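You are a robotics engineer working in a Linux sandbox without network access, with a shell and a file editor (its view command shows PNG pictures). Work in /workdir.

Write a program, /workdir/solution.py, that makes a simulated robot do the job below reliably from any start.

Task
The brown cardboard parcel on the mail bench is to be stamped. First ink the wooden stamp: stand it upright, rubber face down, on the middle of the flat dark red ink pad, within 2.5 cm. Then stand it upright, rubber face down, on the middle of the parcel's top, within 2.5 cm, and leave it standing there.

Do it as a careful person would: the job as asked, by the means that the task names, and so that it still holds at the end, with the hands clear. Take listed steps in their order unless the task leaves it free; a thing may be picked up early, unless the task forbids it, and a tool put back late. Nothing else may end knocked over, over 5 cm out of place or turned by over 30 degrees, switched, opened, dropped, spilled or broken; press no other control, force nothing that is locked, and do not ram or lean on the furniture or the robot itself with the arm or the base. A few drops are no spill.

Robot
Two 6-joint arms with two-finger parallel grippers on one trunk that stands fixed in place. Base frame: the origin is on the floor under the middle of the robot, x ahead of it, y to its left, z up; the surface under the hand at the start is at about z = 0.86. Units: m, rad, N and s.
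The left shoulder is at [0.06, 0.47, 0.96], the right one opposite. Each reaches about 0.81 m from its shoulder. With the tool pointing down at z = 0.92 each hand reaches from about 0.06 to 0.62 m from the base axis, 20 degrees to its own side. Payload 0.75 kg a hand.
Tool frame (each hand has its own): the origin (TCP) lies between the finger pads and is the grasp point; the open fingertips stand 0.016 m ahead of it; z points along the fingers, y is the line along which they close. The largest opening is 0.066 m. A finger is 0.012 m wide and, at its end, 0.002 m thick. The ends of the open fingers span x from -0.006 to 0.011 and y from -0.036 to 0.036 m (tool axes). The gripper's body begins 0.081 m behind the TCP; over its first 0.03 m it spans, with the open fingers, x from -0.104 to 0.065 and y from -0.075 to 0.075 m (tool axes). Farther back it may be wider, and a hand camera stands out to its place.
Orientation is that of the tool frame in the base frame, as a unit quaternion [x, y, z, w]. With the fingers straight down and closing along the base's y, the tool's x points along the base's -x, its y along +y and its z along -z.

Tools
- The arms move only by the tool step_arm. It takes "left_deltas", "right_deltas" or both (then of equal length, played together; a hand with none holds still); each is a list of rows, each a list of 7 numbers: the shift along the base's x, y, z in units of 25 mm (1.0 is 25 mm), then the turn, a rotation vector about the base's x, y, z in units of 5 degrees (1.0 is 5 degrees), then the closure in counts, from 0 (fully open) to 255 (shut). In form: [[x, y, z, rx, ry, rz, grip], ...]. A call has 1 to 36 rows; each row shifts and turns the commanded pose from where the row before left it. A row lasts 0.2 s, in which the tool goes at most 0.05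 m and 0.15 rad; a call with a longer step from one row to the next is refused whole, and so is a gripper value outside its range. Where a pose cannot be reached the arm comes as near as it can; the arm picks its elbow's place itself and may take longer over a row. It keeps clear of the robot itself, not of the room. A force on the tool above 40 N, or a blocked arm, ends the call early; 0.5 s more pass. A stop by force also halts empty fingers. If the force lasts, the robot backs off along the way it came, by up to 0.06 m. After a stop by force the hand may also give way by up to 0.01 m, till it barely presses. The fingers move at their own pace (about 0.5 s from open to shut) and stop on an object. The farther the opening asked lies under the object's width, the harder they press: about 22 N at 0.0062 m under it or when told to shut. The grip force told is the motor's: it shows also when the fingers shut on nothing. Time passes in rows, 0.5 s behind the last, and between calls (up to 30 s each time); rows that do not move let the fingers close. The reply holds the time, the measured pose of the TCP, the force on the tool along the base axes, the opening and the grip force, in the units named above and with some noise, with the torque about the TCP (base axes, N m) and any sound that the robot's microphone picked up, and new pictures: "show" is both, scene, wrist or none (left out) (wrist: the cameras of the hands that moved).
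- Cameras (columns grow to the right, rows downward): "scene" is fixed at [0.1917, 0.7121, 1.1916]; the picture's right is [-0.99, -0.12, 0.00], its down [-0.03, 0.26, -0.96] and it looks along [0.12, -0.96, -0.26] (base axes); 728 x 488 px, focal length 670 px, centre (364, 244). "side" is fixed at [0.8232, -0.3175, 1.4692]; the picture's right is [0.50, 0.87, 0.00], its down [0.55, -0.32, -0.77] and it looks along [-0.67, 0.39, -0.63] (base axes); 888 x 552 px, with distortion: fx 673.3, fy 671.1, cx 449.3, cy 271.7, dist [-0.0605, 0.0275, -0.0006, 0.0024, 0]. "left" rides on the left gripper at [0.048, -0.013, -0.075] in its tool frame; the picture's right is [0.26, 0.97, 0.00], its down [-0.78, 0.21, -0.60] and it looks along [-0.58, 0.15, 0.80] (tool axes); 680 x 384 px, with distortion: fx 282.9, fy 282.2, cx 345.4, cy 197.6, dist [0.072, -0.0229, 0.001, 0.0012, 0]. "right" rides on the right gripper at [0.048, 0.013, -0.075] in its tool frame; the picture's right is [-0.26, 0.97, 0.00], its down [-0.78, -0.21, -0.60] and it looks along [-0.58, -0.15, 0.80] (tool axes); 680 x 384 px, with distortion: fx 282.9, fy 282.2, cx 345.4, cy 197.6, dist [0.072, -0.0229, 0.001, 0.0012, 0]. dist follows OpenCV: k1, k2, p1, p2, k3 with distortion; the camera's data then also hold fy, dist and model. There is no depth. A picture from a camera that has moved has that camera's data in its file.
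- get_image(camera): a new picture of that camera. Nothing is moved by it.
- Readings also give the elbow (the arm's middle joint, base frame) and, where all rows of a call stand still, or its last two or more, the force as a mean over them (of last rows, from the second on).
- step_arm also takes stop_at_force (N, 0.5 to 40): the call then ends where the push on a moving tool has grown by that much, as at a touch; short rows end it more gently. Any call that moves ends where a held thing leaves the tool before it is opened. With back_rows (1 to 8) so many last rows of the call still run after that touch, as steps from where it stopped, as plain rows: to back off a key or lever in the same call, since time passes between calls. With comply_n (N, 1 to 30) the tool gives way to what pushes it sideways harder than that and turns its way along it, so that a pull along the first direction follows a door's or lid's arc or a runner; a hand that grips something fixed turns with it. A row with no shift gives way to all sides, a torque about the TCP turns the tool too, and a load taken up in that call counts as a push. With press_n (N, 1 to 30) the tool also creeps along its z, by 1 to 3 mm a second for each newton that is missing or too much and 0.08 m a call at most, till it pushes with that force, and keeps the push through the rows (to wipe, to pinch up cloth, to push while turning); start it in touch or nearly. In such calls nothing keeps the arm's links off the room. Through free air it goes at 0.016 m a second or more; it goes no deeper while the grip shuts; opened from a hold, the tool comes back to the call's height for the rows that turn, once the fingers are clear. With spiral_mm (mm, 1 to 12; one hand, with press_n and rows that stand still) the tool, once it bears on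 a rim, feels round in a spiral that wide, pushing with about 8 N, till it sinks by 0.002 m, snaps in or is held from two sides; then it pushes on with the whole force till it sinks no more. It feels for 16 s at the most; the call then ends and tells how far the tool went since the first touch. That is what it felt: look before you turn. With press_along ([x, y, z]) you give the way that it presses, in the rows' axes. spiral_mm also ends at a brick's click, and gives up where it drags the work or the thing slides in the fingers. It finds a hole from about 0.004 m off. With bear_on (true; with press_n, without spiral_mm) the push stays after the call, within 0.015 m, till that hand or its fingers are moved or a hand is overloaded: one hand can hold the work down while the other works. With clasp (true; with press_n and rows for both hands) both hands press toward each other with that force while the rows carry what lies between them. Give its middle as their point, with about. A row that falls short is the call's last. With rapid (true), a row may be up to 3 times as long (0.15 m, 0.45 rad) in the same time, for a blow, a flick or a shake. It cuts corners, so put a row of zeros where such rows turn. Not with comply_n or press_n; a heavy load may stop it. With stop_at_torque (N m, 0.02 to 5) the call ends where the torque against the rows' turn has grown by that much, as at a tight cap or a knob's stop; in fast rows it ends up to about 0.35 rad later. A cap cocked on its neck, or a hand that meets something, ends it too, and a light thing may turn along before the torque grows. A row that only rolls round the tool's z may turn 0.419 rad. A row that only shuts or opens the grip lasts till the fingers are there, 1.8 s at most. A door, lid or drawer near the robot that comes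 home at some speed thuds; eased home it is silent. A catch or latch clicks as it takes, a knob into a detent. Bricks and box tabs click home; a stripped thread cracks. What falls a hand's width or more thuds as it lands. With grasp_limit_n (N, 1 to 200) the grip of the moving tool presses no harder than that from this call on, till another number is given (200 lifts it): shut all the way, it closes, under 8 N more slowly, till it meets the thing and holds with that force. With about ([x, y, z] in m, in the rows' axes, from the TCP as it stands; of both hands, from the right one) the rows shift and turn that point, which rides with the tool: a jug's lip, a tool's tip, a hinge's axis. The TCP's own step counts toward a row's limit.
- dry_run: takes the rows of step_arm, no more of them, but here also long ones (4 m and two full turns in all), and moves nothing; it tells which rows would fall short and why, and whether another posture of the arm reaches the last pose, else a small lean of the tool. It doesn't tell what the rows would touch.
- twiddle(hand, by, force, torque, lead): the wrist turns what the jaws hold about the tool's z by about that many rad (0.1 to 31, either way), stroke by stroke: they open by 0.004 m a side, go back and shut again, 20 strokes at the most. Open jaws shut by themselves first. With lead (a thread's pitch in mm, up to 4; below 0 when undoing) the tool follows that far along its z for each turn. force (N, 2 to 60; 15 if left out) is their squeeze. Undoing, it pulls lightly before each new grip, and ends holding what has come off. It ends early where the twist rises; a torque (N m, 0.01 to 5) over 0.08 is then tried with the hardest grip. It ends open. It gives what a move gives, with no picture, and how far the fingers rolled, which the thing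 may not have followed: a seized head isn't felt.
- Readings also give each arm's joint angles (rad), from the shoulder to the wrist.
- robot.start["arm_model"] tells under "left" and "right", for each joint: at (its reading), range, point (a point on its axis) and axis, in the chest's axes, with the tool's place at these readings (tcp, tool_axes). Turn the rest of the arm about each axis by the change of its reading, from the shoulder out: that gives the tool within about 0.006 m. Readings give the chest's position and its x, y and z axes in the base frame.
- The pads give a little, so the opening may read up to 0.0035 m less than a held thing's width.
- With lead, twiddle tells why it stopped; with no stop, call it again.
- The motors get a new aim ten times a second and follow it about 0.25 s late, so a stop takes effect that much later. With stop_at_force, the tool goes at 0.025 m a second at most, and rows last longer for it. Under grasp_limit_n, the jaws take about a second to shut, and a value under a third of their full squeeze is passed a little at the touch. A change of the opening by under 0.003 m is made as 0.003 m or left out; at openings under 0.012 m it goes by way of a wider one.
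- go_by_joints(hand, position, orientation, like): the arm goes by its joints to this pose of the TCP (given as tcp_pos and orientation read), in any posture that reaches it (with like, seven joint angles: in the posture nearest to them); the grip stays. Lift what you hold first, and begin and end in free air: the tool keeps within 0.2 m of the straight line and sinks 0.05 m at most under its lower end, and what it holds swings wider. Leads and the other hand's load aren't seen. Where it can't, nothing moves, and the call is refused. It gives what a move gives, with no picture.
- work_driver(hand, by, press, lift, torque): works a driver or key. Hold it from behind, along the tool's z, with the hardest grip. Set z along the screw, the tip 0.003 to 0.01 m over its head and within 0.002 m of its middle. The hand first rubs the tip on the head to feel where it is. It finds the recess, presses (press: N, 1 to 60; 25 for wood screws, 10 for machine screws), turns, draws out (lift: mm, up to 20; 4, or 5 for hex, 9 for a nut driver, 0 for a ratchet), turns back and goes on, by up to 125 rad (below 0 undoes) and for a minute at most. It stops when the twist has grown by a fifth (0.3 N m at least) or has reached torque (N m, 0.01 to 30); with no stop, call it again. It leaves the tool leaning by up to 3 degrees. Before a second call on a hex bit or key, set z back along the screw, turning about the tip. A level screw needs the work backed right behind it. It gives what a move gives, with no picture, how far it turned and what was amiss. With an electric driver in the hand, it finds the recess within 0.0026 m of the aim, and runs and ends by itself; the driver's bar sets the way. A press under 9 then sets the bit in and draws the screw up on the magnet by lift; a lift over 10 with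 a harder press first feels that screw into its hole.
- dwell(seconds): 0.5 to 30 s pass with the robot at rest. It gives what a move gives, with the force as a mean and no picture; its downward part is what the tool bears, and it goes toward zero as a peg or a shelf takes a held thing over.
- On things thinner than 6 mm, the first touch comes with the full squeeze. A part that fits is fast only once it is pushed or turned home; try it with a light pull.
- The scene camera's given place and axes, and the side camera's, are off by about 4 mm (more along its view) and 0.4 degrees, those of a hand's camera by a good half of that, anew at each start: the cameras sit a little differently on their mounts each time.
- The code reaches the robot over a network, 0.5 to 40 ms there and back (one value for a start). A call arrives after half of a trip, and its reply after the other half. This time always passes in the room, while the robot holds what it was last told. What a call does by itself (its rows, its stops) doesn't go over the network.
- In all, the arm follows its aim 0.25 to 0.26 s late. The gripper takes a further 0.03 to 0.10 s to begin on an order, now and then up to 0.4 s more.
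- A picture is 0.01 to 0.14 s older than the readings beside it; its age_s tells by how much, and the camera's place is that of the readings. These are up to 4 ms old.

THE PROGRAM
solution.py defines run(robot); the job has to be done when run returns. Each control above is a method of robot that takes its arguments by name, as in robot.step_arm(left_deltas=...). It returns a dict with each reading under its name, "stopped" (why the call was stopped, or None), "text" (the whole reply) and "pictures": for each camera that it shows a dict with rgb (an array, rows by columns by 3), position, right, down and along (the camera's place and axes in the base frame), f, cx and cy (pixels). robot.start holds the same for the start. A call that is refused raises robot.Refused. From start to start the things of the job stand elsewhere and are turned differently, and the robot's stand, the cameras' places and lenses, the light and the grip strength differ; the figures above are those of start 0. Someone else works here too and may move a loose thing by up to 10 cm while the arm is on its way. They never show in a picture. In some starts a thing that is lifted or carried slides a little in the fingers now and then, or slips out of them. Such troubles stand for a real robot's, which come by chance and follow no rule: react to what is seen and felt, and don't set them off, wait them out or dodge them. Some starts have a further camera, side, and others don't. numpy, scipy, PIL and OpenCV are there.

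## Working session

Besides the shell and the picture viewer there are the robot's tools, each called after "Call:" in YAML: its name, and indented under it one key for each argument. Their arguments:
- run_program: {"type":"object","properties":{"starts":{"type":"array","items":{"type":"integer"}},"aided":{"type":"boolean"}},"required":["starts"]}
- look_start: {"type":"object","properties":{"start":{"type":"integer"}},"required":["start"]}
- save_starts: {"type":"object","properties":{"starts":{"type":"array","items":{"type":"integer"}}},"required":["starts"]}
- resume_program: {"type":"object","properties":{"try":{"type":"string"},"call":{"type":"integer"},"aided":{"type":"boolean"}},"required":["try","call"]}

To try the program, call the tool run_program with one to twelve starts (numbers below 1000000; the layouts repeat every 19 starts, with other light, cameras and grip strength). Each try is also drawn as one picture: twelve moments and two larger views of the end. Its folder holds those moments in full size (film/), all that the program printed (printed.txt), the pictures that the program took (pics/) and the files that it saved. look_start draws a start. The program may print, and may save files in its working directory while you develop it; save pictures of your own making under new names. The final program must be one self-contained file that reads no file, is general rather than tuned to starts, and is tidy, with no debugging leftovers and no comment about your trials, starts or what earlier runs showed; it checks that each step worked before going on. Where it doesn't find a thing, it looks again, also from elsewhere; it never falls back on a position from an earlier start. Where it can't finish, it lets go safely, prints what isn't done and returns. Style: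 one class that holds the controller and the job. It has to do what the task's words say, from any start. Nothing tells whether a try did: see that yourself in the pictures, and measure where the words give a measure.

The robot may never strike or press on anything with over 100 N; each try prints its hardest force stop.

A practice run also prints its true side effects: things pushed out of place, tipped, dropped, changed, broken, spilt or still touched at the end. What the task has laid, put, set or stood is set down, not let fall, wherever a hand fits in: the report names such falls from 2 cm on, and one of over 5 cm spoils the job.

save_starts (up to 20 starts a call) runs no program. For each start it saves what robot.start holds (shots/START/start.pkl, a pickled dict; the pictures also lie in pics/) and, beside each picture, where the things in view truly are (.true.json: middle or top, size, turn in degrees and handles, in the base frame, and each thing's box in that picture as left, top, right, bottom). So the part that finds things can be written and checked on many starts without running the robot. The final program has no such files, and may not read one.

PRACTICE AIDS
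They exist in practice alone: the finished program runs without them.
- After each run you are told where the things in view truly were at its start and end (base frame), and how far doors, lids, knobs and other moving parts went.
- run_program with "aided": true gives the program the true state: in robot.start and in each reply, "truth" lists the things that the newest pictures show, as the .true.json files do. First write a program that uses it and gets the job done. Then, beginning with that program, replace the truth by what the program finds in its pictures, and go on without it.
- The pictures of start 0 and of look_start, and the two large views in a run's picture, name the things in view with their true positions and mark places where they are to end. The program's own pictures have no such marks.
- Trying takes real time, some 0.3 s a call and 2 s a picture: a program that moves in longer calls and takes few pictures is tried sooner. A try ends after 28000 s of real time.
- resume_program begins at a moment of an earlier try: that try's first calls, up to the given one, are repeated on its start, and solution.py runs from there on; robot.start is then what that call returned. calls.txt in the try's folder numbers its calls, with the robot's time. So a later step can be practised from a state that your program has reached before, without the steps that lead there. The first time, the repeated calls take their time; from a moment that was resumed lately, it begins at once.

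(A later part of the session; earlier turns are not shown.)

```bash
cd /workdir && wc -l core.py && cat core.py | sed -n 1,400p
```

```text
778 core.py
"""Ink the wooden stamp on the pad, then stand it on the middle of the parcel."""
import re
from types import SimpleNamespace

import cv2
import numpy as np
from scipy.spatial.transform import Rotation

HANDS = ('left', 'right')
UP = np.array([0.0, 0.0, 1.0])

# The things, in metres. A box is its body and the patch on top of it (felt, tape).
BENCH = 0.86
BOXES = {'pad': ((0.11, 0.08, 0.008), (0.098, 0.068, 0.012)),
         'parcel': ((0.16, 0.11, 0.07), (0.16, 0.0455, 0.07))}
HANDLE = ((0.018, 0.0071), (0.0406, 0.0071), (0.058, 0.0145), (0.072, 0.0117))  # height, radius
KNOB = 0.058  # height of the handle's widest ring, where it is gripped
WORK_AREA = ((0.18, -0.42), (0.62, 0.44))
LOOKOUTS = ((0.38, 0.18), (0.40, -0.14), (0.40, 0.02), (0.28, 0.05), (0.50, 0.05), (0.38, 0.32), (0.40, -0.30))

# A fit counts as evidence by how far its score exceeds the first number; a find needs the second in sum.
EVIDENCE = {'pad': (0.18, 0.12), 'parcel': (0.22, 0.12), 'stamp': (0.36, 0.24)}

# In the tool frame: where the knob is held, and points on one side of the open gripper.
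GRIP_STANDING = np.array([0.002, 0.0, -0.004])
GRIP_LYING = np.array([0.002, 0.0, 0.006])
GRIPPER = np.array([(0, 0.036, 0), (0.012, 0.05, -0.02), (0.015, 0.065, -0.05), (0.03, 0.075, -0.08), (0.065, 0.03, -0.08),
                    (-0.104, 0.03, -0.08), (0.065, 0.03, -0.11), (0.05, 0.04, -0.16), (0.04, 0.04, -0.2)])
STRETCH = 0.601  # longest distance from shoulder to wrist that is commanded
SHORT = 0.012  # how far short of a box's middle the reach may end
TRAVEL_HEIGHT = 1.10
TOLERANCE = 0.02  # accepted distance of the stamp from the middle of its target


def ramp(x, low, high):
    return np.clip((x - low) / (high - low), 0, 1)


def unit(v):
    return v / np.linalg.norm(v, axis=-1, keepdims=True)


def across(v):
    """Two unit vectors that make a right-handed frame with the direction v."""
    first = np.linalg.svd(v[None])[2][1]
    return np.array([first, np.cross(unit(v), first)])


def other(hand):
    return HANDS[hand == 'left']


def top_of(kind):
    return BENCH + BOXES[kind][1][2]


class StampJob:
    """Perception, arm control and the job.

    A hand's pose is (x, y, z, swing, roll, tilt). With swing and roll at zero the hand lies in the
    upright plane of its arm, and tilt leans the fingers outward from straight down.
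    A step that did not work raises RuntimeError; the job then recovers and looks anew.
    """

    def __init__(self, robot):
        self.robot = robot
        self.reply = robot.start
        self.rng = np.random.default_rng(0)
        self.fixed = [name for name in robot.start['pictures'] if name not in HANDS]
        self.wood, self.fingers = {}, {}
        self.models = {kind: self.box_model(kind) for kind in BOXES}
        self.shoulder = {}
        for hand in HANDS:
            arm = robot.start['arm_model'][hand]
            shoulder, elbow, wrist = np.array(arm['point'])[[1, 3, 5]]
            self.shoulder[hand] = shoulder + robot.start['chest position']
            self.arm_length = np.linalg.norm(elbow - shoulder) + np.linalg.norm(wrist - elbow)
            self.hand_length = np.linalg.norm(wrist - arm['tcp'])
        self.usual_posture = {hand: robot.start[hand + '_joint angles'] for hand in HANDS}
        self.command = {hand: self.measured(hand) for hand in HANDS}
        self.grip = dict.fromkeys(HANDS, 0)
        self.grip_point = GRIP_STANDING
        self.things = {}  # what was last seen of pad, parcel and stamp
        self.origin = None  # where and how the stamp was last taken
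        self.placed = None  # what the stamp was last set down on, if it has not been lifted since
        self.inked = False

    # Pictures

    def look(self, cameras):
        return [self.view(name, self.robot.get_image(camera=name)['pictures'][name]) for name in cameras]

    def view(self, name, picture):
        """Turn a picture into colour and edge maps, with colours taken relative to the bench's."""
        lens = np.array([[picture['f'], 0, picture['cx']], [0, picture.get('fy', picture['f']), picture['cy']], [0, 0, 1]])
        rgb = cv2.undistort(picture['rgb'], lens, np.array(picture.get('dist', np.zeros(5)), float))
        rgb = cv2.GaussianBlur(rgb.astype(np.float32), (0, 0), 0.9)
        axes = np.array([picture['right'], picture['down'], picture['along']])
        view = SimpleNamespace(name=name, on_hand=name in HANDS, eye=np.array(picture['position']), matrix=lens @ axes)
        if name not in self.wood:
            bench = self.grid((0.23, -0.35), (0.5, 0.4), 0.01, BENCH)
            colours = self.sample(rgb, self.project(view, bench)).reshape(-1, 3)
            self.wood[name] = np.median(colours[(colours[:, 0] > 90) & (colours[:, 0] > 1.1 * colours[:, 2])], 0)

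        r, g, b = cv2.split(np.log((rgb + 4) / (self.wood[name] + 4)))
        light, red, yellow = (r + g + b) / 3, r - g, g - b
        view.colour = {
            'pad': ramp(-yellow, 0.12, 0.22) * ramp(red + 0.3 * light, -0.16, -0.08) * ramp(-light, 0, 0.15),
            'parcel': (ramp(red - 0.25 * light, 0.02, 0.1) * ramp(red, 0.38, 0.28) * ramp(light, -1.4, -1.1)
                       * ramp(yellow, -0.15, -0.08) * ramp(yellow, 0.55, 0.4)),
            'stamp': (ramp(-light - 2 * np.maximum(yellow, 0), 0.35, 0.6) * ramp(yellow, -0.28, -0.2)
                      * ramp(red + 0.07 * view.on_hand, -0.02, 0.06) * ramp(red, 0.5, 0.38))}

        # The robot is dark grey; what it hides counts neither for nor against a fit.
        blank = rgb.max(2) < 22
        if view.on_hand and name not in self.fingers:
            dark = np.uint8((light < -0.7) & (red < 0.12) & (yellow < -0.02) | blank)
            labels = cv2.connectedComponents(cv2.morphologyEx(dark, cv2.MORPH_OPEN, np.ones((3, 3))))[1]
            self.fingers[name] = labels == np.bincount(labels.ravel())[1:].argmax() + 1
        grey = (light < -0.7) & (red + 0.07 * view.on_hand < -0.03) & (yellow < -0.05)
        hidden = np.float32(grey | blank | self.fingers.get(name, False))
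        view.known = 1 - cv2.dilate(cv2.erode(hidden, np.ones((3, 3))), np.ones((9, 9)))

        # Edges as the cosine and sine of twice their direction, scaled to the local contrast.
        r, g, b = cv2.split(rgb / self.wood[name])
        channels = np.dstack([(r + g + b) / 3, 1.5 * (r - g), 1.5 * (g - b)])
        gx, gy = (cv2.Sobel(channels, -1, i, 1 - i, scale=1 / 8) for i in (1, 0))
        xx, yy, xy = (gx * gx).sum(2), (gy * gy).sum(2), (gx * gy).sum(2)
        contrast = cv2.dilate(xx + yy, np.ones((5, 5))) + 0.015 ** 2
        view.sharp = np.dstack([(xx - yy) / contrast, 2 * xy / contrast, np.ones_like(xx)]) * view.known[..., None]
        view.soft = cv2.GaussianBlur(view.sharp, (0, 0), 2.5) * np.float32([2, 2, 1])
        return view

    @staticmethod
    def grid(low, high, step, height):
        x, y = np.mgrid[low[0]:high[0]:step, low[1]:high[1]:step]
        return np.dstack([x, y, np.full_like(x, height)])

    @staticmethod
    def project(view, points):
        rays = np.float32(points - view.eye) @ np.float32(view.matrix.T)
        return rays[..., :2] / np.maximum(rays[..., 2:], 1e-3)

    @staticmethod
    def sample(image, pixels):
        return cv2.remap(image, pixels, None, cv2.INTER_LINEAR)

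    # Fitting outlines. A model is points, their tangents, their faces' normals and whether they bound the body.

    @staticmethod
    def box_model(kind):
        """The edges of a box, about the middle of its top."""
        body, patch = np.array(BOXES[kind])
        x, y, z = np.eye(3)
        faces = [(n * body / 2 + z * (body[2] / 2 - patch[2]), a * body / 2, np.cross(n, a) * body / 2, n, 1)
                 for n, a in ((z, x), (x, y), (-x, y), (y, x), (-y, x))]
        faces.append((0 * z, x * patch / 2, y * patch / 2, z, 0))
        rows = []
        for centre, a, b, normal, bounds in faces:
            for out, along in ((a, b), (b, -a), (-a, -b), (-b, a)):
                count = max(1, round(18 * np.linalg.norm(along) / body[0]))
                steps = (2 * np.arange(count) + 1) / count - 1
                rows += [(centre + out + along * step, unit(along), normal, bounds) for step in steps]
        return [np.array(column) for column in zip(*rows)]

    @staticmethod
    def handle_model(view, knob, axis):
        """The outline of the stamp's handle as this view would show it, about the knob."""
        depth, ahead, plane = np.linalg.norm(knob - view.eye), unit(knob - view.eye), across(knob - view.eye)
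        angles = np.linspace(0, 2 * np.pi, 24, endpoint=False)
        circle = np.c_[np.cos(angles), np.sin(angles)] @ across(axis)
        rings = np.array([(height - KNOB) * axis + radius * circle for height, radius in HANDLE])
        flat = np.int32(np.round(rings @ plane.T * (depth / (depth + rings @ ahead))[..., None] * 4000 + 250))
        mask = np.zeros((500, 500), np.uint8)
        for pair in zip(flat, flat[1:]):
            cv2.fillConvexPoly(mask, cv2.convexHull(np.vstack(pair)), 1)
        line = (cv2.findContours(mask, cv2.RETR_EXTERNAL, cv2.CHAIN_APPROX_NONE)[0][0][:, 0] - 250) / 4000 @ plane
        picks = np.arange(60) * len(line) // 60
        tangents = unit(np.roll(line, -5, 0) - np.roll(line, 5, 0))
        return line[picks], tangents[picks], np.tile(-ahead, (60, 1)), np.ones(60)

    def score(self, view, kind, model, poses, edges):
        """How well the model, at each pose (place, rotation vector), lies on edges and encloses its colour."""
        points, tangents, normals, bounds = model
        turn = Rotation.from_rotvec(poses[:, 3:]).as_matrix().transpose(0, 2, 1)
        world = points @ turn + poses[:, None, :3]
        facing = ramp(-(unit(world - view.eye) * (normals @ turn)).sum(2), 0.02, 0.12)
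        pixels = self.project(view, world)
        way = self.project(view, world + 0.002 * tangents @ turn) - pixels
        dx, dy = np.moveaxis(way / (np.linalg.norm(way, axis=2, keepdims=True) + 1e-6), 2, 0)
        cos, sin, known = cv2.split(self.sample(edges, pixels))
        edge = cos * (dy * dy - dx * dx) - sin * 2 * dx * dy
        inside, outside = (self.sample(view.colour[kind], pixels + side * np.dstack([dy, -dx])) for side in (2.5, -2.5))
        rim = known * bounds * (inside - outside)
        merit = 0.6 * edge + 0.4 * rim if kind == 'stamp' else 0.7 * edge + 0.3 * rim + 0.15 * known * inside
        return (facing * merit).sum(1) / ((facing * (0.35 + 0.65 * known)).sum(1) + 1e-6) - 0.15 * (kind != 'stamp')

    def polish(self, view, kind, model, pose, sideways, depth, turns):
        """Refine a pose by sampling: across the line of sight, along it (as a share) and by the given turns."""
        ray = pose[:3] - view.eye
        spread = np.block([[across(ray) * sideways, np.zeros((2, 3))], [ray * depth, np.zeros(3)], [0 * turns, turns]])
        mean, cov = np.zeros(len(spread)), np.eye(len(spread)) / 2
        for step in range(14):
            trials = self.rng.multivariate_normal(mean, cov, 150)
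            scores = self.score(view, kind, model, pose + trials @ spread, view.soft if step < 3 else view.sharp)
            best = trials[np.argsort(0.005 * (trials ** 2).sum(1) - scores)[:20]]
            cov = 0.3 * cov + 0.7 * (best - mean).T @ (best - mean) / len(best)
            mean = best.mean(0)
        pose = pose + mean @ spread
        return pose, self.score(view, kind, model, pose[None], view.sharp)[0]

    def fit_box(self, view, kind, pose):
        wobble, depth = (0.04, 0.035) if view.on_hand else (0.006, 0.018)
        pose, score = self.polish(view, kind, self.models[kind], pose, 0.007, depth, np.diag([wobble, wobble, 0.1]))
        axis = Rotation.from_rotvec(pose[3:]).apply([1, 0, 0])
        return SimpleNamespace(view=view, place=pose[:3], axis=axis, score=score)

    def fit_handle(self, view, knob, axis, doubt=0.004):
        for sideways in (doubt, 0.003, 0.002):
            model = self.handle_model(view, knob, axis)
            turns = 0.08 * unit(knob - view.eye)[None]
            pose, score = self.polish(view, 'stamp', model, np.r_[knob, 0, 0, 0], sideways, 0.06, turns)
            knob, axis = pose[:3], Rotation.from_rotvec(pose[3:]).apply(axis)
        return SimpleNamespace(view=view, place=knob, axis=axis, score=score)

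    def tinted(self, view, kind, height, width, step):
        """A grid over the bench at this height, and the share of the thing's colour seen around each point."""
        grid = self.grid(*WORK_AREA, step, height)
        pixels, window = self.project(view, grid), (int(width / step) | 1,) * 2
        tint, known = (cv2.blur(self.sample(image, pixels), window) for image in (view.colour[kind] * view.known, view.known))
        return grid, tint / (0.8 * known + 0.2)

    def seek_box(self, view, kind):
        grid, tint = self.tinted(view, kind, top_of(kind), 0.9 * BOXES[kind][0][1], 0.008)
        places = grid[(tint > 0.2) & (grid[..., 0] > 0.22)]
        if not len(places):
            return []
        poses = np.array([[*place, 0, 0, yaw] for place in places for yaw in np.radians(np.arange(-90, 90, 10))])
        sparse = [column[::3] for column in self.models[kind]]
        rough = [self.score(view, kind, sparse, part, view.soft) for part in np.array_split(poses, len(poses) // 2000 + 1)]
        poses = poses[np.argsort(-np.concatenate(rough))[:1500]]
        scores = self.score(view, kind, self.models[kind], poses, view.soft)
        fits = []
        for _ in range(4):
            pose = poses[scores.argmax()]
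            fits.append(self.fit_box(view, kind, pose))
            scores[(np.linalg.norm(poses[:, :3] - pose[:3], axis=1) < 0.02) & (abs(np.sin(poses[:, 5] - pose[5])) < 0.3)] = -9
        return [max(fits, key=lambda fit: fit.score)]

    def seek_handle(self, view, height, axes):
        grid, tint = self.tinted(view, 'stamp', height, 0.016, 0.003)
        labels = cv2.connectedComponents(np.uint8(tint > 0.45))[1]
        guesses = []
        for label in np.argsort(-np.bincount(labels.ravel())[1:])[:12] + 1:
            places = grid[labels == label]
            places = places[::len(places) // 1000 + 1]
            for axis in axes:
                model = self.handle_model(view, places.mean(0), axis)
                scores = self.score(view, 'stamp', model, np.c_[places, 0 * places], view.soft)
                guesses.append((scores.max(), places[scores.argmax()], axis))
        guesses.sort(key=lambda guess: -guess[0])
        fits = [self.fit_handle(view, place, axis) for _, place, axis in guesses[:3]]
        return sorted(fits, key=lambda fit: fit.score)[-1:]

    # Putting views together

    @staticmethod
    def certainty(fit, place):
        """The inverse covariance of a fitted place, given how well its camera's own place is known."""
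        ray = place - fit.view.eye
        along = np.outer(unit(ray), unit(ray))
        sideways = 0.005 + (0.045 if fit.view.on_hand else 0.005) * np.linalg.norm(ray)
        return (np.eye(3) - along) / sideways ** 2 + along / (0.005 + 0.03 * np.linalg.norm(ray)) ** 2

    def agree(self, kind, fits, height):
        """The place at this height that the fits support best, with those fits and their summed evidence."""
        fits = [fit for fit in fits if fit.score > EVIDENCE[kind][0]]
        best = SimpleNamespace(evidence=0)
        if not fits:
            return best
        evidence = np.array([fit.score - EVIDENCE[kind][0] for fit in fits])
        certainty = np.array([self.certainty(fit, fit.place) for fit in fits])
        places = np.array([fit.place for fit in fits])
        for weights in np.eye(len(fits)):
            for _ in range(4):
                pull = np.einsum('n,nij,nj->i', weights, certainty, places - height * UP)
                place = np.r_[np.linalg.solve(np.tensordot(weights, certainty, 1)[:2, :2], pull[:2]), height]
                misfit = np.einsum('ni,nij,nj->n', places - place, certainty, places - place)
                weights = evidence * np.exp(-np.minimum(misfit, 200) / 16)
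            if weights.sum() > best.evidence:
                best = SimpleNamespace(place=place, axis=fits[weights.argmax()].axis, evidence=weights.sum(),
                                       fits=[fit for fit, off in zip(fits, misfit) if off < 20])
        return best

    def locate(self, kind, views):
        """Update what is known of a thing from these views; False if they do not show it."""
        if kind == 'stamp':
            found = max(self.stamp_guesses(views), key=lambda guess: guess.evidence)
        else:
            found = self.agree(kind, [fit for view in views for fit in self.seek_box(view, kind)], top_of(kind))
        if found.evidence < EVIDENCE[kind][1]:
            return False
        self.things[kind] = found
        return True

    def stamp_guesses(self, views):
        """The stamp as standing or lying, on the bench, the pad or the parcel."""
        lying = [np.array([np.cos(angle), np.sin(angle), 0]) for angle in np.radians(np.arange(0, 360, 24))]
        for upright, axes, rise in ((True, [UP], KNOB), (False, lying, HANDLE[2][1])):
            for level in (BENCH, top_of('parcel')):
                fits = [fit for view in views for fit in self.seek_handle(view, level + rise, axes)]
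                guess = self.agree('stamp', [fit for fit in fits if (fit.axis[2] > 0.94) == upright], level + rise)
                if guess.evidence:
                    on, floor = self.support(guess.place)
                    guess = self.agree('stamp', guess.fits, floor + rise)
                    guess.on, guess.upright = on, upright
                yield guess

    def outside(self, kind, points):
        """How far points lie outside a box's footprint (negative within)."""
        box = self.things[kind]
        along = unit(box.axis[:2])
        local = (points[..., :2] - box.place[:2]) @ np.array([along, [-along[1], along[0]]]).T
        return (abs(local) - np.array(BOXES[kind][0][:2]) / 2).max(-1)

    def support(self, place):
        """What lies under a place (None for the bench), and the height of its top."""
        for kind in ('parcel', 'pad'):
            if self.outside(kind, place) < 0:
                return kind, top_of(kind)
        return None, BENCH

    def offset(self, kind, handles, guess, doubt):
        """The stamp's foot as seen from the middle of a box's top, or None if no view shows both.

        Within one view the camera's own error cancels, so each fixes the offset across its line of sight.
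        """
        pairs = [(box, handle) for box in self.things[kind].fits for handle in handles if handle.view is box.view]
        if not pairs:
            return None
        feet = [handle.place - KNOB * handle.axis for _, handle in pairs]
        planes = np.array([across(foot - box.view.eye) for foot, (box, _) in zip(feet, pairs)])
        seen = np.einsum('nij,nj->ni', planes, [foot - box.place for foot, (box, _) in zip(feet, pairs)])
        prior, offset = np.diag(1 / np.square(doubt)), guess
        for noise in (0.012, 0.008, 0.005, 0.003, 0.003):
            weights = 1 / (noise ** 2 + ((seen - planes @ offset) ** 2).sum(1) / 4)
            matrix = prior + np.einsum('n,nij,nik->jk', weights, planes, planes)
            offset = np.linalg.solve(matrix, prior @ guess + np.einsum('n,nij,ni->j', weights, planes, seen))
        return offset

    def search(self, hands, views, success, lookouts=LOOKOUTS):
        """Add views from further places until success(views) holds."""
        views = list(views)
        for point in lookouts:
            if success(views):
                return True
            for hand in hands:
                self.aim(hand, np.r_[point[:2], BENCH + 0.04])
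            views += self.look(hands)
        return success(views)

    def survey(self, views):
        """Find all three things; a box that is hidden for now keeps its last seen place."""
        for kind in BOXES:
            if kind in self.things:
                self.locate(kind, views)
            elif not self.search(HANDS, views, lambda seen: self.locate(kind, seen)):
                raise RuntimeError(f'the {kind} was not found')
        if not self.search(HANDS, views, lambda seen: self.locate('stamp', seen)):
            raise RuntimeError('the stamp was not found')

    # Arms

    def heading(self, hand, place):
        x, y = place[:2] - self.shoulder[hand][:2]
        return np.arctan2(y, x)

    def rotation(self, hand, pose):
        return Rotation.from_euler('ZXY', [self.heading(hand, pose) + pose[3], pose[4], np.pi - pose[5]])

    def measured(self, hand):
        place = np.array(self.reply[hand + '_tcp_pos'])
        turn = Rotation.from_euler('z', -self.heading(hand, place)) * Rotation.from_quat(self.reply[hand + '_orientation'])
        return np.r_[place, (turn * Rotation.from_euler('y', np.pi)).as_euler('ZXY') * [1, 1, -1]]

    def slack(self, hand, pose):
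        """How much farther the arm could stretch at this pose."""
        wrist = pose[:3] - self.hand_length * self.rotation(hand, pose).apply(UP)
        return STRETCH - np.linalg.norm(wrist - self.shoulder[hand])

    def within_reach(self, hand, pose):
        """The pose, drawn toward the shoulder as far as is needed to reach it."""
        inward = np.r_[unit(self.shoulder[hand][:2] - pose[:2]), 0, 0, 0, 0]
        for _ in range(4):
            pose = pose + inward * max(0, -self.slack(hand, pose))
        return pose

    def grasp_pose(self, hand, knob, angles, standoff=0.0):
        pose = np.r_[knob, angles]
        return np.r_[knob - self.rotation(hand, pose).apply(self.grip_point + standoff * UP), angles]
```

```bash
cd /workdir && sed -n 400,800p core.py; cat dbg.py; cat mk.sh; cat brief.py; cat tr.py
```

```text
        return np.r_[knob - self.rotation(hand, pose).apply(self.grip_point + standoff * UP), angles]

    def holding(self, hand):
        return self.grip[hand] > 0 and self.reply[hand + '_opening'] > 0.01

    def path(self, hand, goals, pace):
        """Poses, one a row, on straight lines through the goals; closer together where the elbow is nearly straight."""
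        path = [self.command[hand]]
        for goal in goals:
            line = np.array([self.within_reach(hand, pose) for pose in np.linspace(path[-1], self.within_reach(hand, goal), 40)])
            bend = [2 * np.arccos(min(1, (STRETCH - self.slack(hand, pose)) / self.arm_length)) for pose in line]
            turn = abs(np.diff(line[:, 3:], axis=0)).sum(1) + abs(np.diff([self.heading(hand, pose) for pose in line]))
            effort = np.max([np.linalg.norm(np.diff(line[:, :3], axis=0), axis=1) / pace, turn / 0.09, abs(np.diff(bend)) / 0.07], 0)
            effort = np.r_[0, np.cumsum(effort + 1e-6)]
            marks = np.linspace(0, effort[-1], int(effort[-1]) + 2)[1:]
            path += list(np.transpose([np.interp(marks, effort, column) for column in line.T]))
        return path

    def move(self, hand, *goals, pace=0.025, rest=2):
        """Command the hand through the goals, by at most pace metres a row, and rest for some rows."""
        path = self.path(hand, goals, pace)
        path += path[-1:] * rest
        stops = 0
        while len(path) > 1:
            rows = []
            for a, b in zip(path, path[1:37]):
                turn = (self.rotation(hand, b) * self.rotation(hand, a).inv()).as_rotvec(degrees=True)
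                rows.append([*((b - a)[:3] / 0.025).tolist(), *(turn / 5).tolist(), self.grip[hand]])
            self.reply = self.robot.step_arm(**{hand + '_deltas': rows}, show='none')
            stopped = self.reply['stopped'] or next((key for key in self.reply if 'out of reach' in key), None)
            if not stopped:
                path = path[len(rows):]
                self.command[hand] = path[0]
                continue
            # A stretched arm reads its own friction as a large level force; after such a stop it goes on.
            pose = self.command[hand] = self.measured(hand)
            row = re.search(r'row (\d+).*force on the tool', stopped)
            stops += 1
            if not row or stops > 4 or self.slack(hand, pose) > 0.09 or abs(self.reply[hand + '_force'][2]) > 15:
                raise RuntimeError(f'the {hand} arm did not get through: {stopped}')
            path = self.path(hand, [path[int(row[1])]], 0.04) + path[int(row[1]) + 1:]

    def settle(self, hand, goal, within=0.0015, pace=0.012):
        """Bring the measured place to the goal; the soft joints rest short of what is commanded."""
        for attempt in range(7):
            lag = (self.command[hand] - self.measured(hand))[:3]
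            aim = self.within_reach(hand, np.r_[goal[:3] + lag, goal[3:]])
            if attempt and np.linalg.norm((aim - self.command[hand])[:3]) < within:
                break
            self.move(hand, aim, pace=pace, rest=1)

    def set_grip(self, hand, closure):
        self.grip[hand] = closure
        self.move(hand, self.command[hand], rest=4)

    def travel(self, hand, goal):
        """Go to a pose over the top of everything on the bench, swinging the hand only while it hangs straight."""
        start, end = (np.r_[pose[:2], max(pose[2], TRAVEL_HEIGHT), pose[3:]] for pose in (self.command[hand], goal))
        straight = [pose * [1, 1, 1, 1, 1, 0] for pose in (start, end)] if abs(start[3] - end[3]) > 0.3 else []
        self.move(hand, start, *straight, end, goal)

    def rest_pose(self, hand):
        x, y, z = self.shoulder[hand]
        return np.array([x + 0.2, y - 0.1 * np.sign(y), z + 0.17, 0, 0, 0])

    def park(self, hand):
        if not np.allclose(self.command[hand], self.rest_pose(hand)):
            self.travel(hand, self.rest_pose(hand))

    def reset(self, hand):
        """From free air, go to the rest pose by the joints, which makes the commanded pose exactly known."""
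        pose = self.rest_pose(hand)
        self.reply = self.robot.go_by_joints(hand=hand, position=pose[:3].tolist(), like=self.usual_posture[hand],
                                             orientation=self.rotation(hand, pose).as_quat().tolist())
        self.command[hand] = pose

    def aim(self, hand, point):
        """Place an empty hand so that its camera shows the point in the gap between the fingers."""
        way = point[:2] - self.shoulder[hand][:2]
        distance = np.linalg.norm(way)
        radius = np.clip(distance - 0.24, 0.2, 0.5)
        tilt = np.arctan2(distance - radius + 0.06, TRAVEL_HEIGHT + 0.06 - point[2]) - np.radians(36)
        self.travel(hand, np.r_[self.shoulder[hand][:2] + unit(way) * radius, TRAVEL_HEIGHT, 0, 0, tilt])

    # Planning

    def clearance(self, hand, knob, angles):
        """The least distance of the open gripper's sides from bench and parcel as it comes up to a knob."""
        corners = np.vstack([GRIPPER * [1, side, 1] - back * UP for side in (-1, 1) for back in (0, 0.03)])
        pose = self.grasp_pose(hand, knob, angles)
        points = pose[:3] + self.rotation(hand, pose).apply(corners)
        from_parcel = np.maximum(self.outside('parcel', points), points[:, 2] - top_of('parcel'))
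        return min(from_parcel.min(), points[:, 2].min() - BENCH)

    def plan(self, knob, goal):
        """The hand and angles that best suit the standing stamp's knob both where it is and at its goal, if any do."""
        options = []
        for hand in HANDS:
            for tilt in np.radians(np.arange(8, 71, 2)):
                angles = np.array([0, 0, tilt])
                at_pick, at_put = (self.slack(hand, self.grasp_pose(hand, end + 0.02 * UP, angles)) for end in (knob, goal))
                clearance = min(self.clearance(hand, end, angles) for end in (knob, goal))
                if at_pick > 0.006 and at_put > -SHORT and clearance > -0.005:
                    cost = tilt + 25 * max(0, 0.025 - min(at_pick, at_put)) + 60 * max(0, 0.018 - clearance)
                    options.append(SimpleNamespace(cost=cost, hand=hand, angles=angles))
        return min(options, key=lambda option: option.cost, default=None)

    def swing_along(self, hand, knob, axis):
        return (np.arctan2(axis[1], axis[0]) - self.heading(hand, knob) + np.pi) % (2 * np.pi) - np.pi

    def plan_lying(self, stamp):
        """A grip across the lying stamp's knob, if possible with the fingers leaning toward its foot."""
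        options = []
        for hand in HANDS:
            swing = self.swing_along(hand, stamp.place, stamp.axis)
            for skew in np.radians([0, -10, 10, -25, 25, -40, 40]):
                for tilt in np.radians(np.arange(-34, 35, 4)):
                    angles = np.array([swing + skew, 0, tilt])
                    slack = self.slack(hand, self.grasp_pose(hand, stamp.place, angles))
                    clearance = self.clearance(hand, stamp.place, angles)
                    raises = tilt < -0.1 and abs(skew) < 0.2
                    if slack > 0.008 and abs(angles[0]) < 2.95 and clearance > -0.01:
                        cost = (abs(tilt + 0.45) if raises else 2 + abs(tilt)) + 2 * abs(skew) + 0.1 * abs(angles[0])
                        cost += 25 * max(0, 0.025 - slack) + 150 * max(0, 0.012 - clearance)
                        options.append(SimpleNamespace(cost=cost, hand=hand, angles=angles, raises=raises))
        return min(options, key=lambda option: option.cost, default=None)

    def free_spot(self, hand, angles, rise):
        """A knob's place over the bench between the arms, with room from pad and parcel for stamp and hand."""
        spots = self.grid((0.28, -0.12), (0.41, 0.13), 0.02, BENCH + rise).reshape(-1, 3)
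        room = np.minimum(self.outside('parcel', spots) - 0.03, self.outside('pad', spots))
        clearance = np.array([self.clearance(hand, spot, angles) for spot in spots])
        merit = np.minimum(room, 0.08) + 3 * np.minimum(clearance, 0.02) - 0.1 * abs(spots[:, 1]) - 0.1 * spots[:, 0]
        return spots[merit.argmax()]

    # Handling the stamp

    def sight_knob(self, hand, knob, axis, doubt):
        """Fit the handle, expected near this place, in the hand's own camera."""
        view, = self.look([hand])
        starts = knob + doubt * np.array([(0, 0), (1, 0), (-1, 0), (0, 1), (0, -1)]) @ across(knob - view.eye)
        fit = max((self.fit_handle(view, start, axis, 0.6 * doubt) for start in starts), key=lambda fit: fit.score)
        if fit.score < 0.45 or np.linalg.norm(fit.place - knob) > 0.015 + 2 * doubt:
            raise RuntimeError('the stamp is not where it was seen')
        return fit

    def pick(self, hand, angles):
        """Close in on the knob under the hand's own camera and grip it."""
        stamp = self.things['stamp']
        knob, axis = stamp.place, UP if stamp.upright else unit(stamp.axis * [1, 1, 0])
        self.park(other(hand))
        self.travel(hand, self.grasp_pose(hand, knob, angles - [0, 0, np.clip(angles[2] - 0.5, 0, 0.5)], 0.09))
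        fit = self.sight_knob(hand, knob, axis, 0.02)
        if not stamp.upright:
            turn = np.arcsin(np.cross(axis, unit(fit.axis * [1, 1, 0]))[2])
            axis, angles = fit.axis, np.clip(angles + [turn, 0, 0], -3, 3)
        for standoff, doubt in ((0.06, 0.015), (0.032, 0.006)):
            self.settle(hand, self.grasp_pose(hand, fit.place, angles, standoff), within=0.003)
            fit = self.sight_knob(hand, fit.place, axis, doubt)
        for _ in range(4):
            self.settle(hand, self.grasp_pose(hand, fit.place, angles), pace=0.008)
            fit = self.sight_knob(hand, fit.place, axis, 0.004)
            miss = self.rotation(hand, self.command[hand]).inv().apply(fit.place - self.knob(hand))
            miss = np.linalg.norm(miss * [1, 1, 0.5])
            if miss < 0.0025:
                break
        if miss > 0.006:
            raise RuntimeError('the fingers did not get round the knob')
        self.set_grip(hand, 255)
        self.origin = SimpleNamespace(knob=self.knob(hand), angles=angles, placed=self.placed)
        self.placed = None
        if not self.holding(hand):
            raise RuntimeError('the fingers shut on nothing')

    def knob(self, hand):
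        """Where a held knob is by the arm's readings."""
        pose = self.measured(hand)
        return pose[:3] + self.rotation(hand, pose).apply(self.grip_point)

    def check_held(self, hand):
        if not self.holding(hand):
            raise RuntimeError('the stamp slipped out of the fingers')

    def bring(self, hand, knob, **how):
        self.settle(hand, self.grasp_pose(hand, knob, self.command[hand][3:]), **how)
        self.check_held(hand)

    def carry(self, hand, goal, angles):
        """Lift the stamp clear of what lies on the way and take its knob over the goal, at these angles of the hand."""
        start = self.knob(hand)
        turning = abs(angles - self.command[hand][3:]).max() > 0.3
        high = turning or angles[2] > 0.85 or self.outside('parcel', np.linspace(start, goal, 20)).min() < 0.07
        height = top_of('parcel' if high else 'pad') + KNOB + 0.035
        self.bring(hand, np.r_[start[:2], height], within=0.008)
        if turning:
            swing, pose = self.command[hand][3], np.r_[goal[:2], self.command[hand][2]]
            self.move(hand, np.r_[pose, swing, 0, 0], np.r_[pose, angles[0], 0, 0], np.r_[pose, angles], pace=0.02)
        else:
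            self.move(hand, np.r_[self.command[hand][:3], angles], rest=0)
            self.bring(hand, np.r_[(start + goal)[:2] / 2, height], within=0.008, pace=0.02)
        self.bring(hand, np.r_[goal[:2], height], within=0.006, pace=0.02)

    def align(self, hand, kind):
        """Centre the held stamp just over a box, watched by the other hand and the fixed cameras.

        Returns where the knob has to go by this arm's readings, which are some way off the truth.
        """
        angles, spotter = self.command[hand][3:], other(hand)
        goal = self.things[kind].place + KNOB * UP
        self.aim(spotter, self.things[kind].place)
        for attempt in range(6):
            before = self.things[kind].place
            lookouts = before + np.array([(0, 0.07, 0), (0, -0.07, 0), (0.08, 0, 0), (-0.08, 0, 0)])
            if not self.search([spotter], self.look(self.fixed + [spotter]), lambda seen: self.locate(kind, seen), lookouts):
                raise RuntimeError(f'the {kind} is not in sight')
            box, knob = self.things[kind], self.knob(hand)
            if np.linalg.norm(box.place - before) > 0.025:
                goal = box.place + KNOB * UP
            handles = [self.fit_handle(fit.view, fit.place + KNOB * UP + knob - goal, UP, 0.012) for fit in box.fits]
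            offset = self.offset(kind, [fit for fit in handles if fit.score > 0.3], knob - goal, (0.015, 0.015, 0.006))
            if offset is not None:
                goal = knob - offset
            short = -self.slack(hand, self.grasp_pose(hand, goal + 0.02 * UP, angles))
            if short > SHORT + 0.002:
                raise RuntimeError(f'the {kind} is out of reach of the {hand} arm')
            miss = np.linalg.norm((knob - goal)[:2])
            if attempt and miss < 0.005 + max(0, short + 0.004) + 0.001 * attempt:
                return goal
            if miss > 0.03:
                self.carry(hand, goal, angles)
                self.aim(spotter, box.place)
            self.bring(hand, goal + 0.022 * UP, within=0.003)
        raise RuntimeError(f'the stamp could not be centred over the {kind}')

    def set_down(self, hand, goal, placed):
        """Lower the stamp in small steps until it is borne, then let go and back away."""
        if self.knob(hand)[2] > goal[2] + 0.035:
            self.bring(hand, goal + 0.025 * UP, within=0.005)
        friction = []
        for _ in range(40):
            before = self.knob(hand)
            drift = np.clip((goal - before)[:2] / 2, -0.002, 0.002) * (before[2] > goal[2] + 0.003)
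            self.move(hand, self.command[hand] + np.r_[drift, -0.003, 0, 0, 0], rest=1)
            self.check_held(hand)
            push, gap = self.reply[hand + '_force'][2], self.knob(hand)[2] - goal[2]
            if before[2] - self.knob(hand)[2] > 0.0015:
                friction.append(push)
            elif push > max(6, np.median(friction or [14])) + (3.5 if gap < 0.008 else 7):
                break
            if gap < -0.025:
                raise RuntimeError('there is nothing under the stamp')
        else:
            raise RuntimeError('the stamp did not come to rest')
        self.move(hand, self.command[hand] + [0, 0, 0.004, 0, 0, 0], rest=1)
        self.placed = placed
        self.withdraw(hand)

    def withdraw(self, hand):
        """Open the fingers and draw them back and up."""
        if self.grip[hand]:
            self.set_grip(hand, 0)
        pose = self.command[hand]
        self.move(hand, pose + np.r_[0.03 * UP - 0.07 * self.rotation(hand, pose).apply(UP), 0, 0, 0], pace=0.01)

    def transfer(self, kind):
        """Stand the stamp on a box, or on the bench on the way there if no single arm reaches both."""
        self.grip_point = GRIP_STANDING
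        knob, goal = self.things['stamp'].place, self.things[kind].place + KNOB * UP
        plan = self.plan(knob, goal)
        if plan is None:
            kind, goal = 'bench', self.free_spot(HANDS[int(knob[1] < 0)], (0, 0, 0.3), KNOB)
            plan = self.plan(knob, goal)
        if plan is None:
            raise RuntimeError('the stamp is out of reach')
        self.pick(plan.hand, plan.angles)
        if kind != 'parcel':
            self.locate('parcel', self.look(self.fixed))
        self.carry(plan.hand, goal, plan.angles)
        self.set_down(plan.hand, goal if kind == 'bench' else self.align(plan.hand, kind), kind)
        return goal

    def stand_up(self):
        """Turn a lying stamp upright with the wrist, or first lay it where that can be done."""
        self.grip_point = GRIP_LYING
        plan = self.plan_lying(self.things['stamp'])
        if plan is None:
            raise RuntimeError('the lying stamp is out of reach')
        self.pick(plan.hand, plan.angles)
        swing, _, tilt = plan.angles
        if plan.raises:
            angles, rise = np.array([0, 0, min(tilt + np.pi / 2, np.radians(70))]), KNOB
        else:
            angles, rise = np.array([np.copysign(2.0, swing), 0, tilt]), HANDLE[2][1]
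        goal = self.free_spot(plan.hand, angles, rise)
        self.carry(plan.hand, goal, angles)
        self.set_down(plan.hand, goal, None)
        return goal

    def stands_on(self, kind):
        """Whether the stamp was set down on a box and stands upright on its middle, judged in views that show both."""
        def offset():
            stamp = self.things['stamp']
            guess = np.r_[(stamp.place - self.things[kind].place)[:2], 0]
            return self.offset(kind, stamp.fits, guess, (0.03, 0.03, 0.001))

        if self.placed != kind or self.things['stamp'].on != kind:
            return False
        seen_together = offset() is not None or self.search(
            HANDS, [], lambda seen: self.locate(kind, seen) and self.locate('stamp', seen) and offset() is not None)
        return seen_together and self.things['stamp'].upright and np.linalg.norm(offset()[:2]) < TOLERANCE

    def clear_hands(self):
        """Put a held stamp back where it was taken, then bring both hands to rest."""
        for hand in HANDS:
            if self.grip[hand]:
                self.move(hand, self.command[hand])
            if self.holding(hand):
                self.park(other(hand))
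                self.carry(hand, self.origin.knob, self.origin.angles)
                self.set_down(hand, self.origin.knob, self.origin.placed)
        for hand in sorted(HANDS, key=lambda hand: self.command[hand][2]):
            if self.grip[hand] or self.command[hand][2] < TRAVEL_HEIGHT - 0.03:
                self.withdraw(hand)
            self.park(hand)
            self.reset(hand)

    # The job

    def advance(self, views):
        """Look, then do the next step. Returns where the stamp was taken, or None once the job is done."""
        self.survey(views)
        stamp = self.things['stamp']
        if not stamp.upright or (self.placed is None and stamp.on != 'parcel'):
            self.inked = False  # a stamp that has fallen is inked afresh
        if not stamp.upright:
            return self.stand_up()
        self.inked = self.inked or self.stands_on('pad')
        if self.inked and self.stands_on('parcel'):
            return None
        return self.transfer('parcel' if self.inked else 'pad')

    def run(self):
        views = [self.view(name, picture) for name, picture in self.robot.start['pictures'].items()]
        place, upset, done = np.r_[LOOKOUTS[2], BENCH], True, False
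        for attempt in range(14):
            try:
                if not attempt:
                    for hand in HANDS:
                        self.reset(hand)
                else:
                    if upset:
                        self.clear_hands()
                    for hand in sorted(HANDS, key=lambda hand: self.command[hand][2]):
                        self.aim(hand, place - 0.03 * UP)
                    views = self.look(self.fixed + list(HANDS))
                place, upset = self.advance(views), False
            except (RuntimeError, self.robot.Refused) as setback:
                print('Setback:', setback)
                lowest = min(HANDS, key=lambda hand: self.command[hand][2])
                if self.command[lowest][2] < TRAVEL_HEIGHT - 0.01:
                    place = np.r_[self.knob(lowest)[:2], BENCH + KNOB]
                upset = True
            if place is None:
                done = True
                break
        for _ in range(3):
            try:
                self.clear_hands()
                break
            except (RuntimeError, self.robot.Refused) as setback:
                print('The hands are not clear:', setback)
        if done:
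            print('Done: the inked stamp stands on the middle of the parcel.')
        else:
            print('Not done: the stamp', 'does not stand on the parcel.' if self.inked else 'is not inked, and the parcel not stamped.')


def run(robot):
    StampJob(robot).run()

# ---- development wrapper ----
import pickle, traceback
_NM={'pad':'ink pad','parcel':'parcel','stamp':'paid stamp'}
class _Spy:
    def __init__(s,robot):
        s.r=robot; s.start=dict(robot.start)
        if round(robot.start['left_joint angles'][1]*1000)%3: s.start['pictures']={k:v for k,v in s.start['pictures'].items() if k!='side'}
        s.Refused=robot.Refused; s.log=[]; s.T={}; s.tag='start'; s.last=dict(robot.start); s.n=0; s.note(robot.start,'start',{}); s.f=open('dbg.txt','w')
    def note(s,r,name,kw):
        for t in r.get('truth',[]):
            if t['name'] in _NM.values():
                o=s.T.get(t['name'])
                if o and t['name']!='paid stamp' and np.linalg.norm(np.subtract(o['centre'],t['centre']))>0.004: s.say('### MOVED',t['name'],o['centre'],t['centre'],o['yaw'],t['yaw'])
                s.T[t['name']]=t
        s.last.update({k:v for k,v in r.items() if k not in('pictures','truth')})
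        q=dict(s.last); q['pictures']=r.get('pictures',{}); q['truth']=list(s.T.values()); q['call']=name; q['n']=s.n
        s.log.append((s.tag,q))
        ex=[x for x in r.get('text','').split('\n') if not x.startswith(('clock','left_','right_','chest','left joints allow','right joints allow','stops so far'))] if name in('step_arm','go_by_joints') else []
        if ex: s.say('!!',ex)
    def say(s,*a): print(f"{s.last['clock']:6.1f} #{s.n}",*a,file=s.f,flush=True)
    def __getattr__(s,name):
        def call(**kw):
            s.n+=1; r=getattr(s.r,name)(**kw); s.note(r,name,kw); return r
        return call
def _mm(v): return None if v is None else np.round(np.asarray(v)*1000).astype(int).tolist()
class _Dbg(StampJob):
    def tr(s,k):
        t=s.robot.T.get(_NM[k])
        if t is None: return np.full(3,np.nan_to_num(0))
        return np.r_[t['centre'][:2],t['foot_top_z'][1]] if k!='stamp' else np.array(t['centre'])+[0,0,0.022*np.cos(np.radians(t['tilt']))]
    def st(s):
        t=s.robot.T.get('paid stamp'); return '' if t is None else f"stamp {_mm(s.tr('stamp'))} tilt {t['tilt']} yaw {t['yaw']}"
    def locate(s,kind,views):
        ok=super().locate(kind,views); t=s.things.get(kind)
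        s.robot.say('  locate',kind,ok,*([_mm(t.place),'err',_mm(t.place-s.tr(kind)),'ev %.2f'%t.evidence,[(f.view.name,round(float(f.score),2)) for f in t.fits],getattr(t,'on',''),getattr(t,'upright','')] if ok else []))
        return ok
    def offset(s,kind,handles,guess,doubt):
        o=super().offset(kind,handles,guess,doubt)
        s.robot.say('  offset',kind,_mm(o),'true',_mm(s.tr('stamp')-KNOB*UP-s.tr(kind)),'guess',_mm(guess),[(f.view.name,round(float(f.score),2)) for f in handles],s.st())
        return o
    def sight_knob(s,hand,knob,axis,doubt):
        s.robot.tag='knob'
        try: f=super().sight_knob(hand,knob,axis,doubt); k=f.place
        except RuntimeError: s.robot.say('  knob LOST',_mm(knob),s.st()); raise
        p=s.measured(hand); s.robot.say('  knob',hand,'tool',np.round(s.rotation(hand,p).inv().apply(k-p[:3])*1000,1),'moved',_mm(k-knob),'vs true',_mm(k-s.tr('stamp')),'lag',_mm((p-s.command[hand])[:3]),'sc %.2f'%f.score)
        return f
    def pick(s,hand,angles):
        s.robot.say('PICK',hand,np.round(np.degrees(angles))); super().pick(hand,angles); s.robot.tag='carry'
        s.robot.say('  gripped',s.reply[hand+'_opening'],s.reply[hand+'_grip_force'],s.st())
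    def bring(s,hand,foot,**how):
        try: super().bring(hand,foot,**how)
        finally: s.robot.say('  bring',_mm(foot),'err',_mm(s.knob(hand)-foot),'lag',_mm((s.measured(hand)-s.command[hand])[:3]),'open',s.reply[hand+'_opening'],'true-read',_mm(s.tr('stamp')-s.knob(hand)),s.st()[-22:])
    def align(s,*a):
        s.robot.tag='hover'; return super().align(*a)
    def set_down(s,hand,foot,placed):
        s.sd=(hand,foot,[]); s.robot.tag='down'
        try: super().set_down(hand,foot,placed)
        finally: s.sd=None
    def move(s,hand,*g,**k):
        super().move(hand,*g,**k)
        if getattr(s,'sd',None): s.sd[2].append((round(float(s.knob(hand)[2]-s.sd[1][2])*1000,1),round(s.reply[hand+'_force'][2])))
    def withdraw(s,hand):
        if getattr(s,'sd',None): s.robot.say('  down',s.sd[2],'open',s.reply[hand+'_opening'],s.st()); s.sd=None
        super().withdraw(hand); s.robot.say('  withdrawn',s.st())
    def survey(s,views):
        s.robot.say('SURVEY',s.st()); super().survey(views)
    def aim(s,*a):
        super().aim(*a)
        if s.robot.tag!='hover': s.robot.tag='survey'
    def stands_on(s,kind):
        ok=super().stands_on(kind)
        if ok: print(kind,'true offset',_mm((s.tr('stamp')-s.tr(kind))[:2]),'t',s.reply['clock'])
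        return ok
    def clear_hands(s):
        s.robot.say('RECOVER',s.st()); s.robot.tag='recover'; super().clear_hands()
    drops=0
    def carry(s,hand,goal,angles):
        if DROP and s.drops<1 and (s.inked or DROP==2):
            s.drops+=1; r=np.random.default_rng(int(abs(s.robot.start['left_tcp_pos'][0])*1e4)); k=s.knob(hand)
            s.bring(hand,np.r_[k[:2],1.02],within=0.01); s.bring(hand,np.r_[(k+(goal-k)*r.uniform(0.25,0.6))[:2],1.02],within=0.01)
            s.move(hand,s.command[hand]+[0,0,0,0,r.uniform(-.3,.3),-r.uniform(0.5,.7) if angles[2]>0.6 else 0.5]); s.set_grip(hand,0); s.set_grip(hand,255); s.robot.say('### TESTDROP',s.st())
        super().carry(hand,goal,angles)
    def stand_up(s):
        s.robot.say('### STANDUP axis',np.round(s.things['stamp'].axis,2),s.st()); return super().stand_up()
DROP=0
def run(robot):
    spy=_Spy(robot)
    try: _Dbg(spy).run()
    except Exception: traceback.print_exc()
    finally: pickle.dump(spy.log,open('log.pkl','wb'))
cat core.py dbg.py | sed "s/^DROP=0/DROP=${1:-0}/" > solution.py; python -c "import ast;ast.parse(open('solution.py').read())"
import sys,re,glob
for d in sorted(sum([glob.glob('runs/'+a) for a in sys.argv[1:]],[])):
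    L=open(d+'/dbg.txt').read().split('\n'); out=[]
    for l in L:
        t=l[:6].strip(); b=l[7:]
        if 'PICK' in l: out.append('\n   '+re.sub(r'\s+',' ',b))
        elif 'gripped' in l: m=re.search(r'gripped (\S+) (\S+).*tilt (\S+)',l); out.append(f'grip {m[1]} {m[2]}N t{m[3]}')
        elif ' down ' in l: m=re.search(r'open (\S+).*tilt (\S+)',l); z=re.findall(r'\(([-\d.]+), (-?\d+)\)',l); out.append(f'down z{z[-1][0]} F{z[-2][1]} n{len(z)} {m[1]} t{m[2]}')
        elif '!!' in l or '###' in l or 'LOST' in l or ' False' in l: out.append('\n     '+b[:230])
        elif 'withdrawn' in l: out.append('-> t'+re.search(r'tilt (\S+)',l)[1])
    print(d[5:],'side' if any("'side'" in l for l in L) else 'noside',' | '.join(x.strip() for x in open(d+'/printed.txt').read().strip().split('\n'))[-400:],*out)
import pickle,sys,numpy as np
from scipy.spatial.transform import Rotation as R
run,h,a,b=sys.argv[1],sys.argv[2],int(sys.argv[3]),int(sys.argv[4])
for tag,r in pickle.load(open(f'runs/{run}/log.pkl','rb')):
    if a<=r['n']<=b and r['call']!='get_image':
        t=[t for t in r['truth'] if t['name']=='paid stamp'][0]
        print(r['n'],tag,np.round(np.array(r[h+'_tcp_pos'])*1000).astype(int),'F',np.round(r[h+'_force']).astype(int),'q',np.round(r[h+'_joint angles'],2)[[0,1,3,4,5,6]],'op',r[h+'_opening'],np.round(np.array(t['centre'])*1000).astype(int),t['tilt'],'STOP' if r['stopped'] else '')
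```

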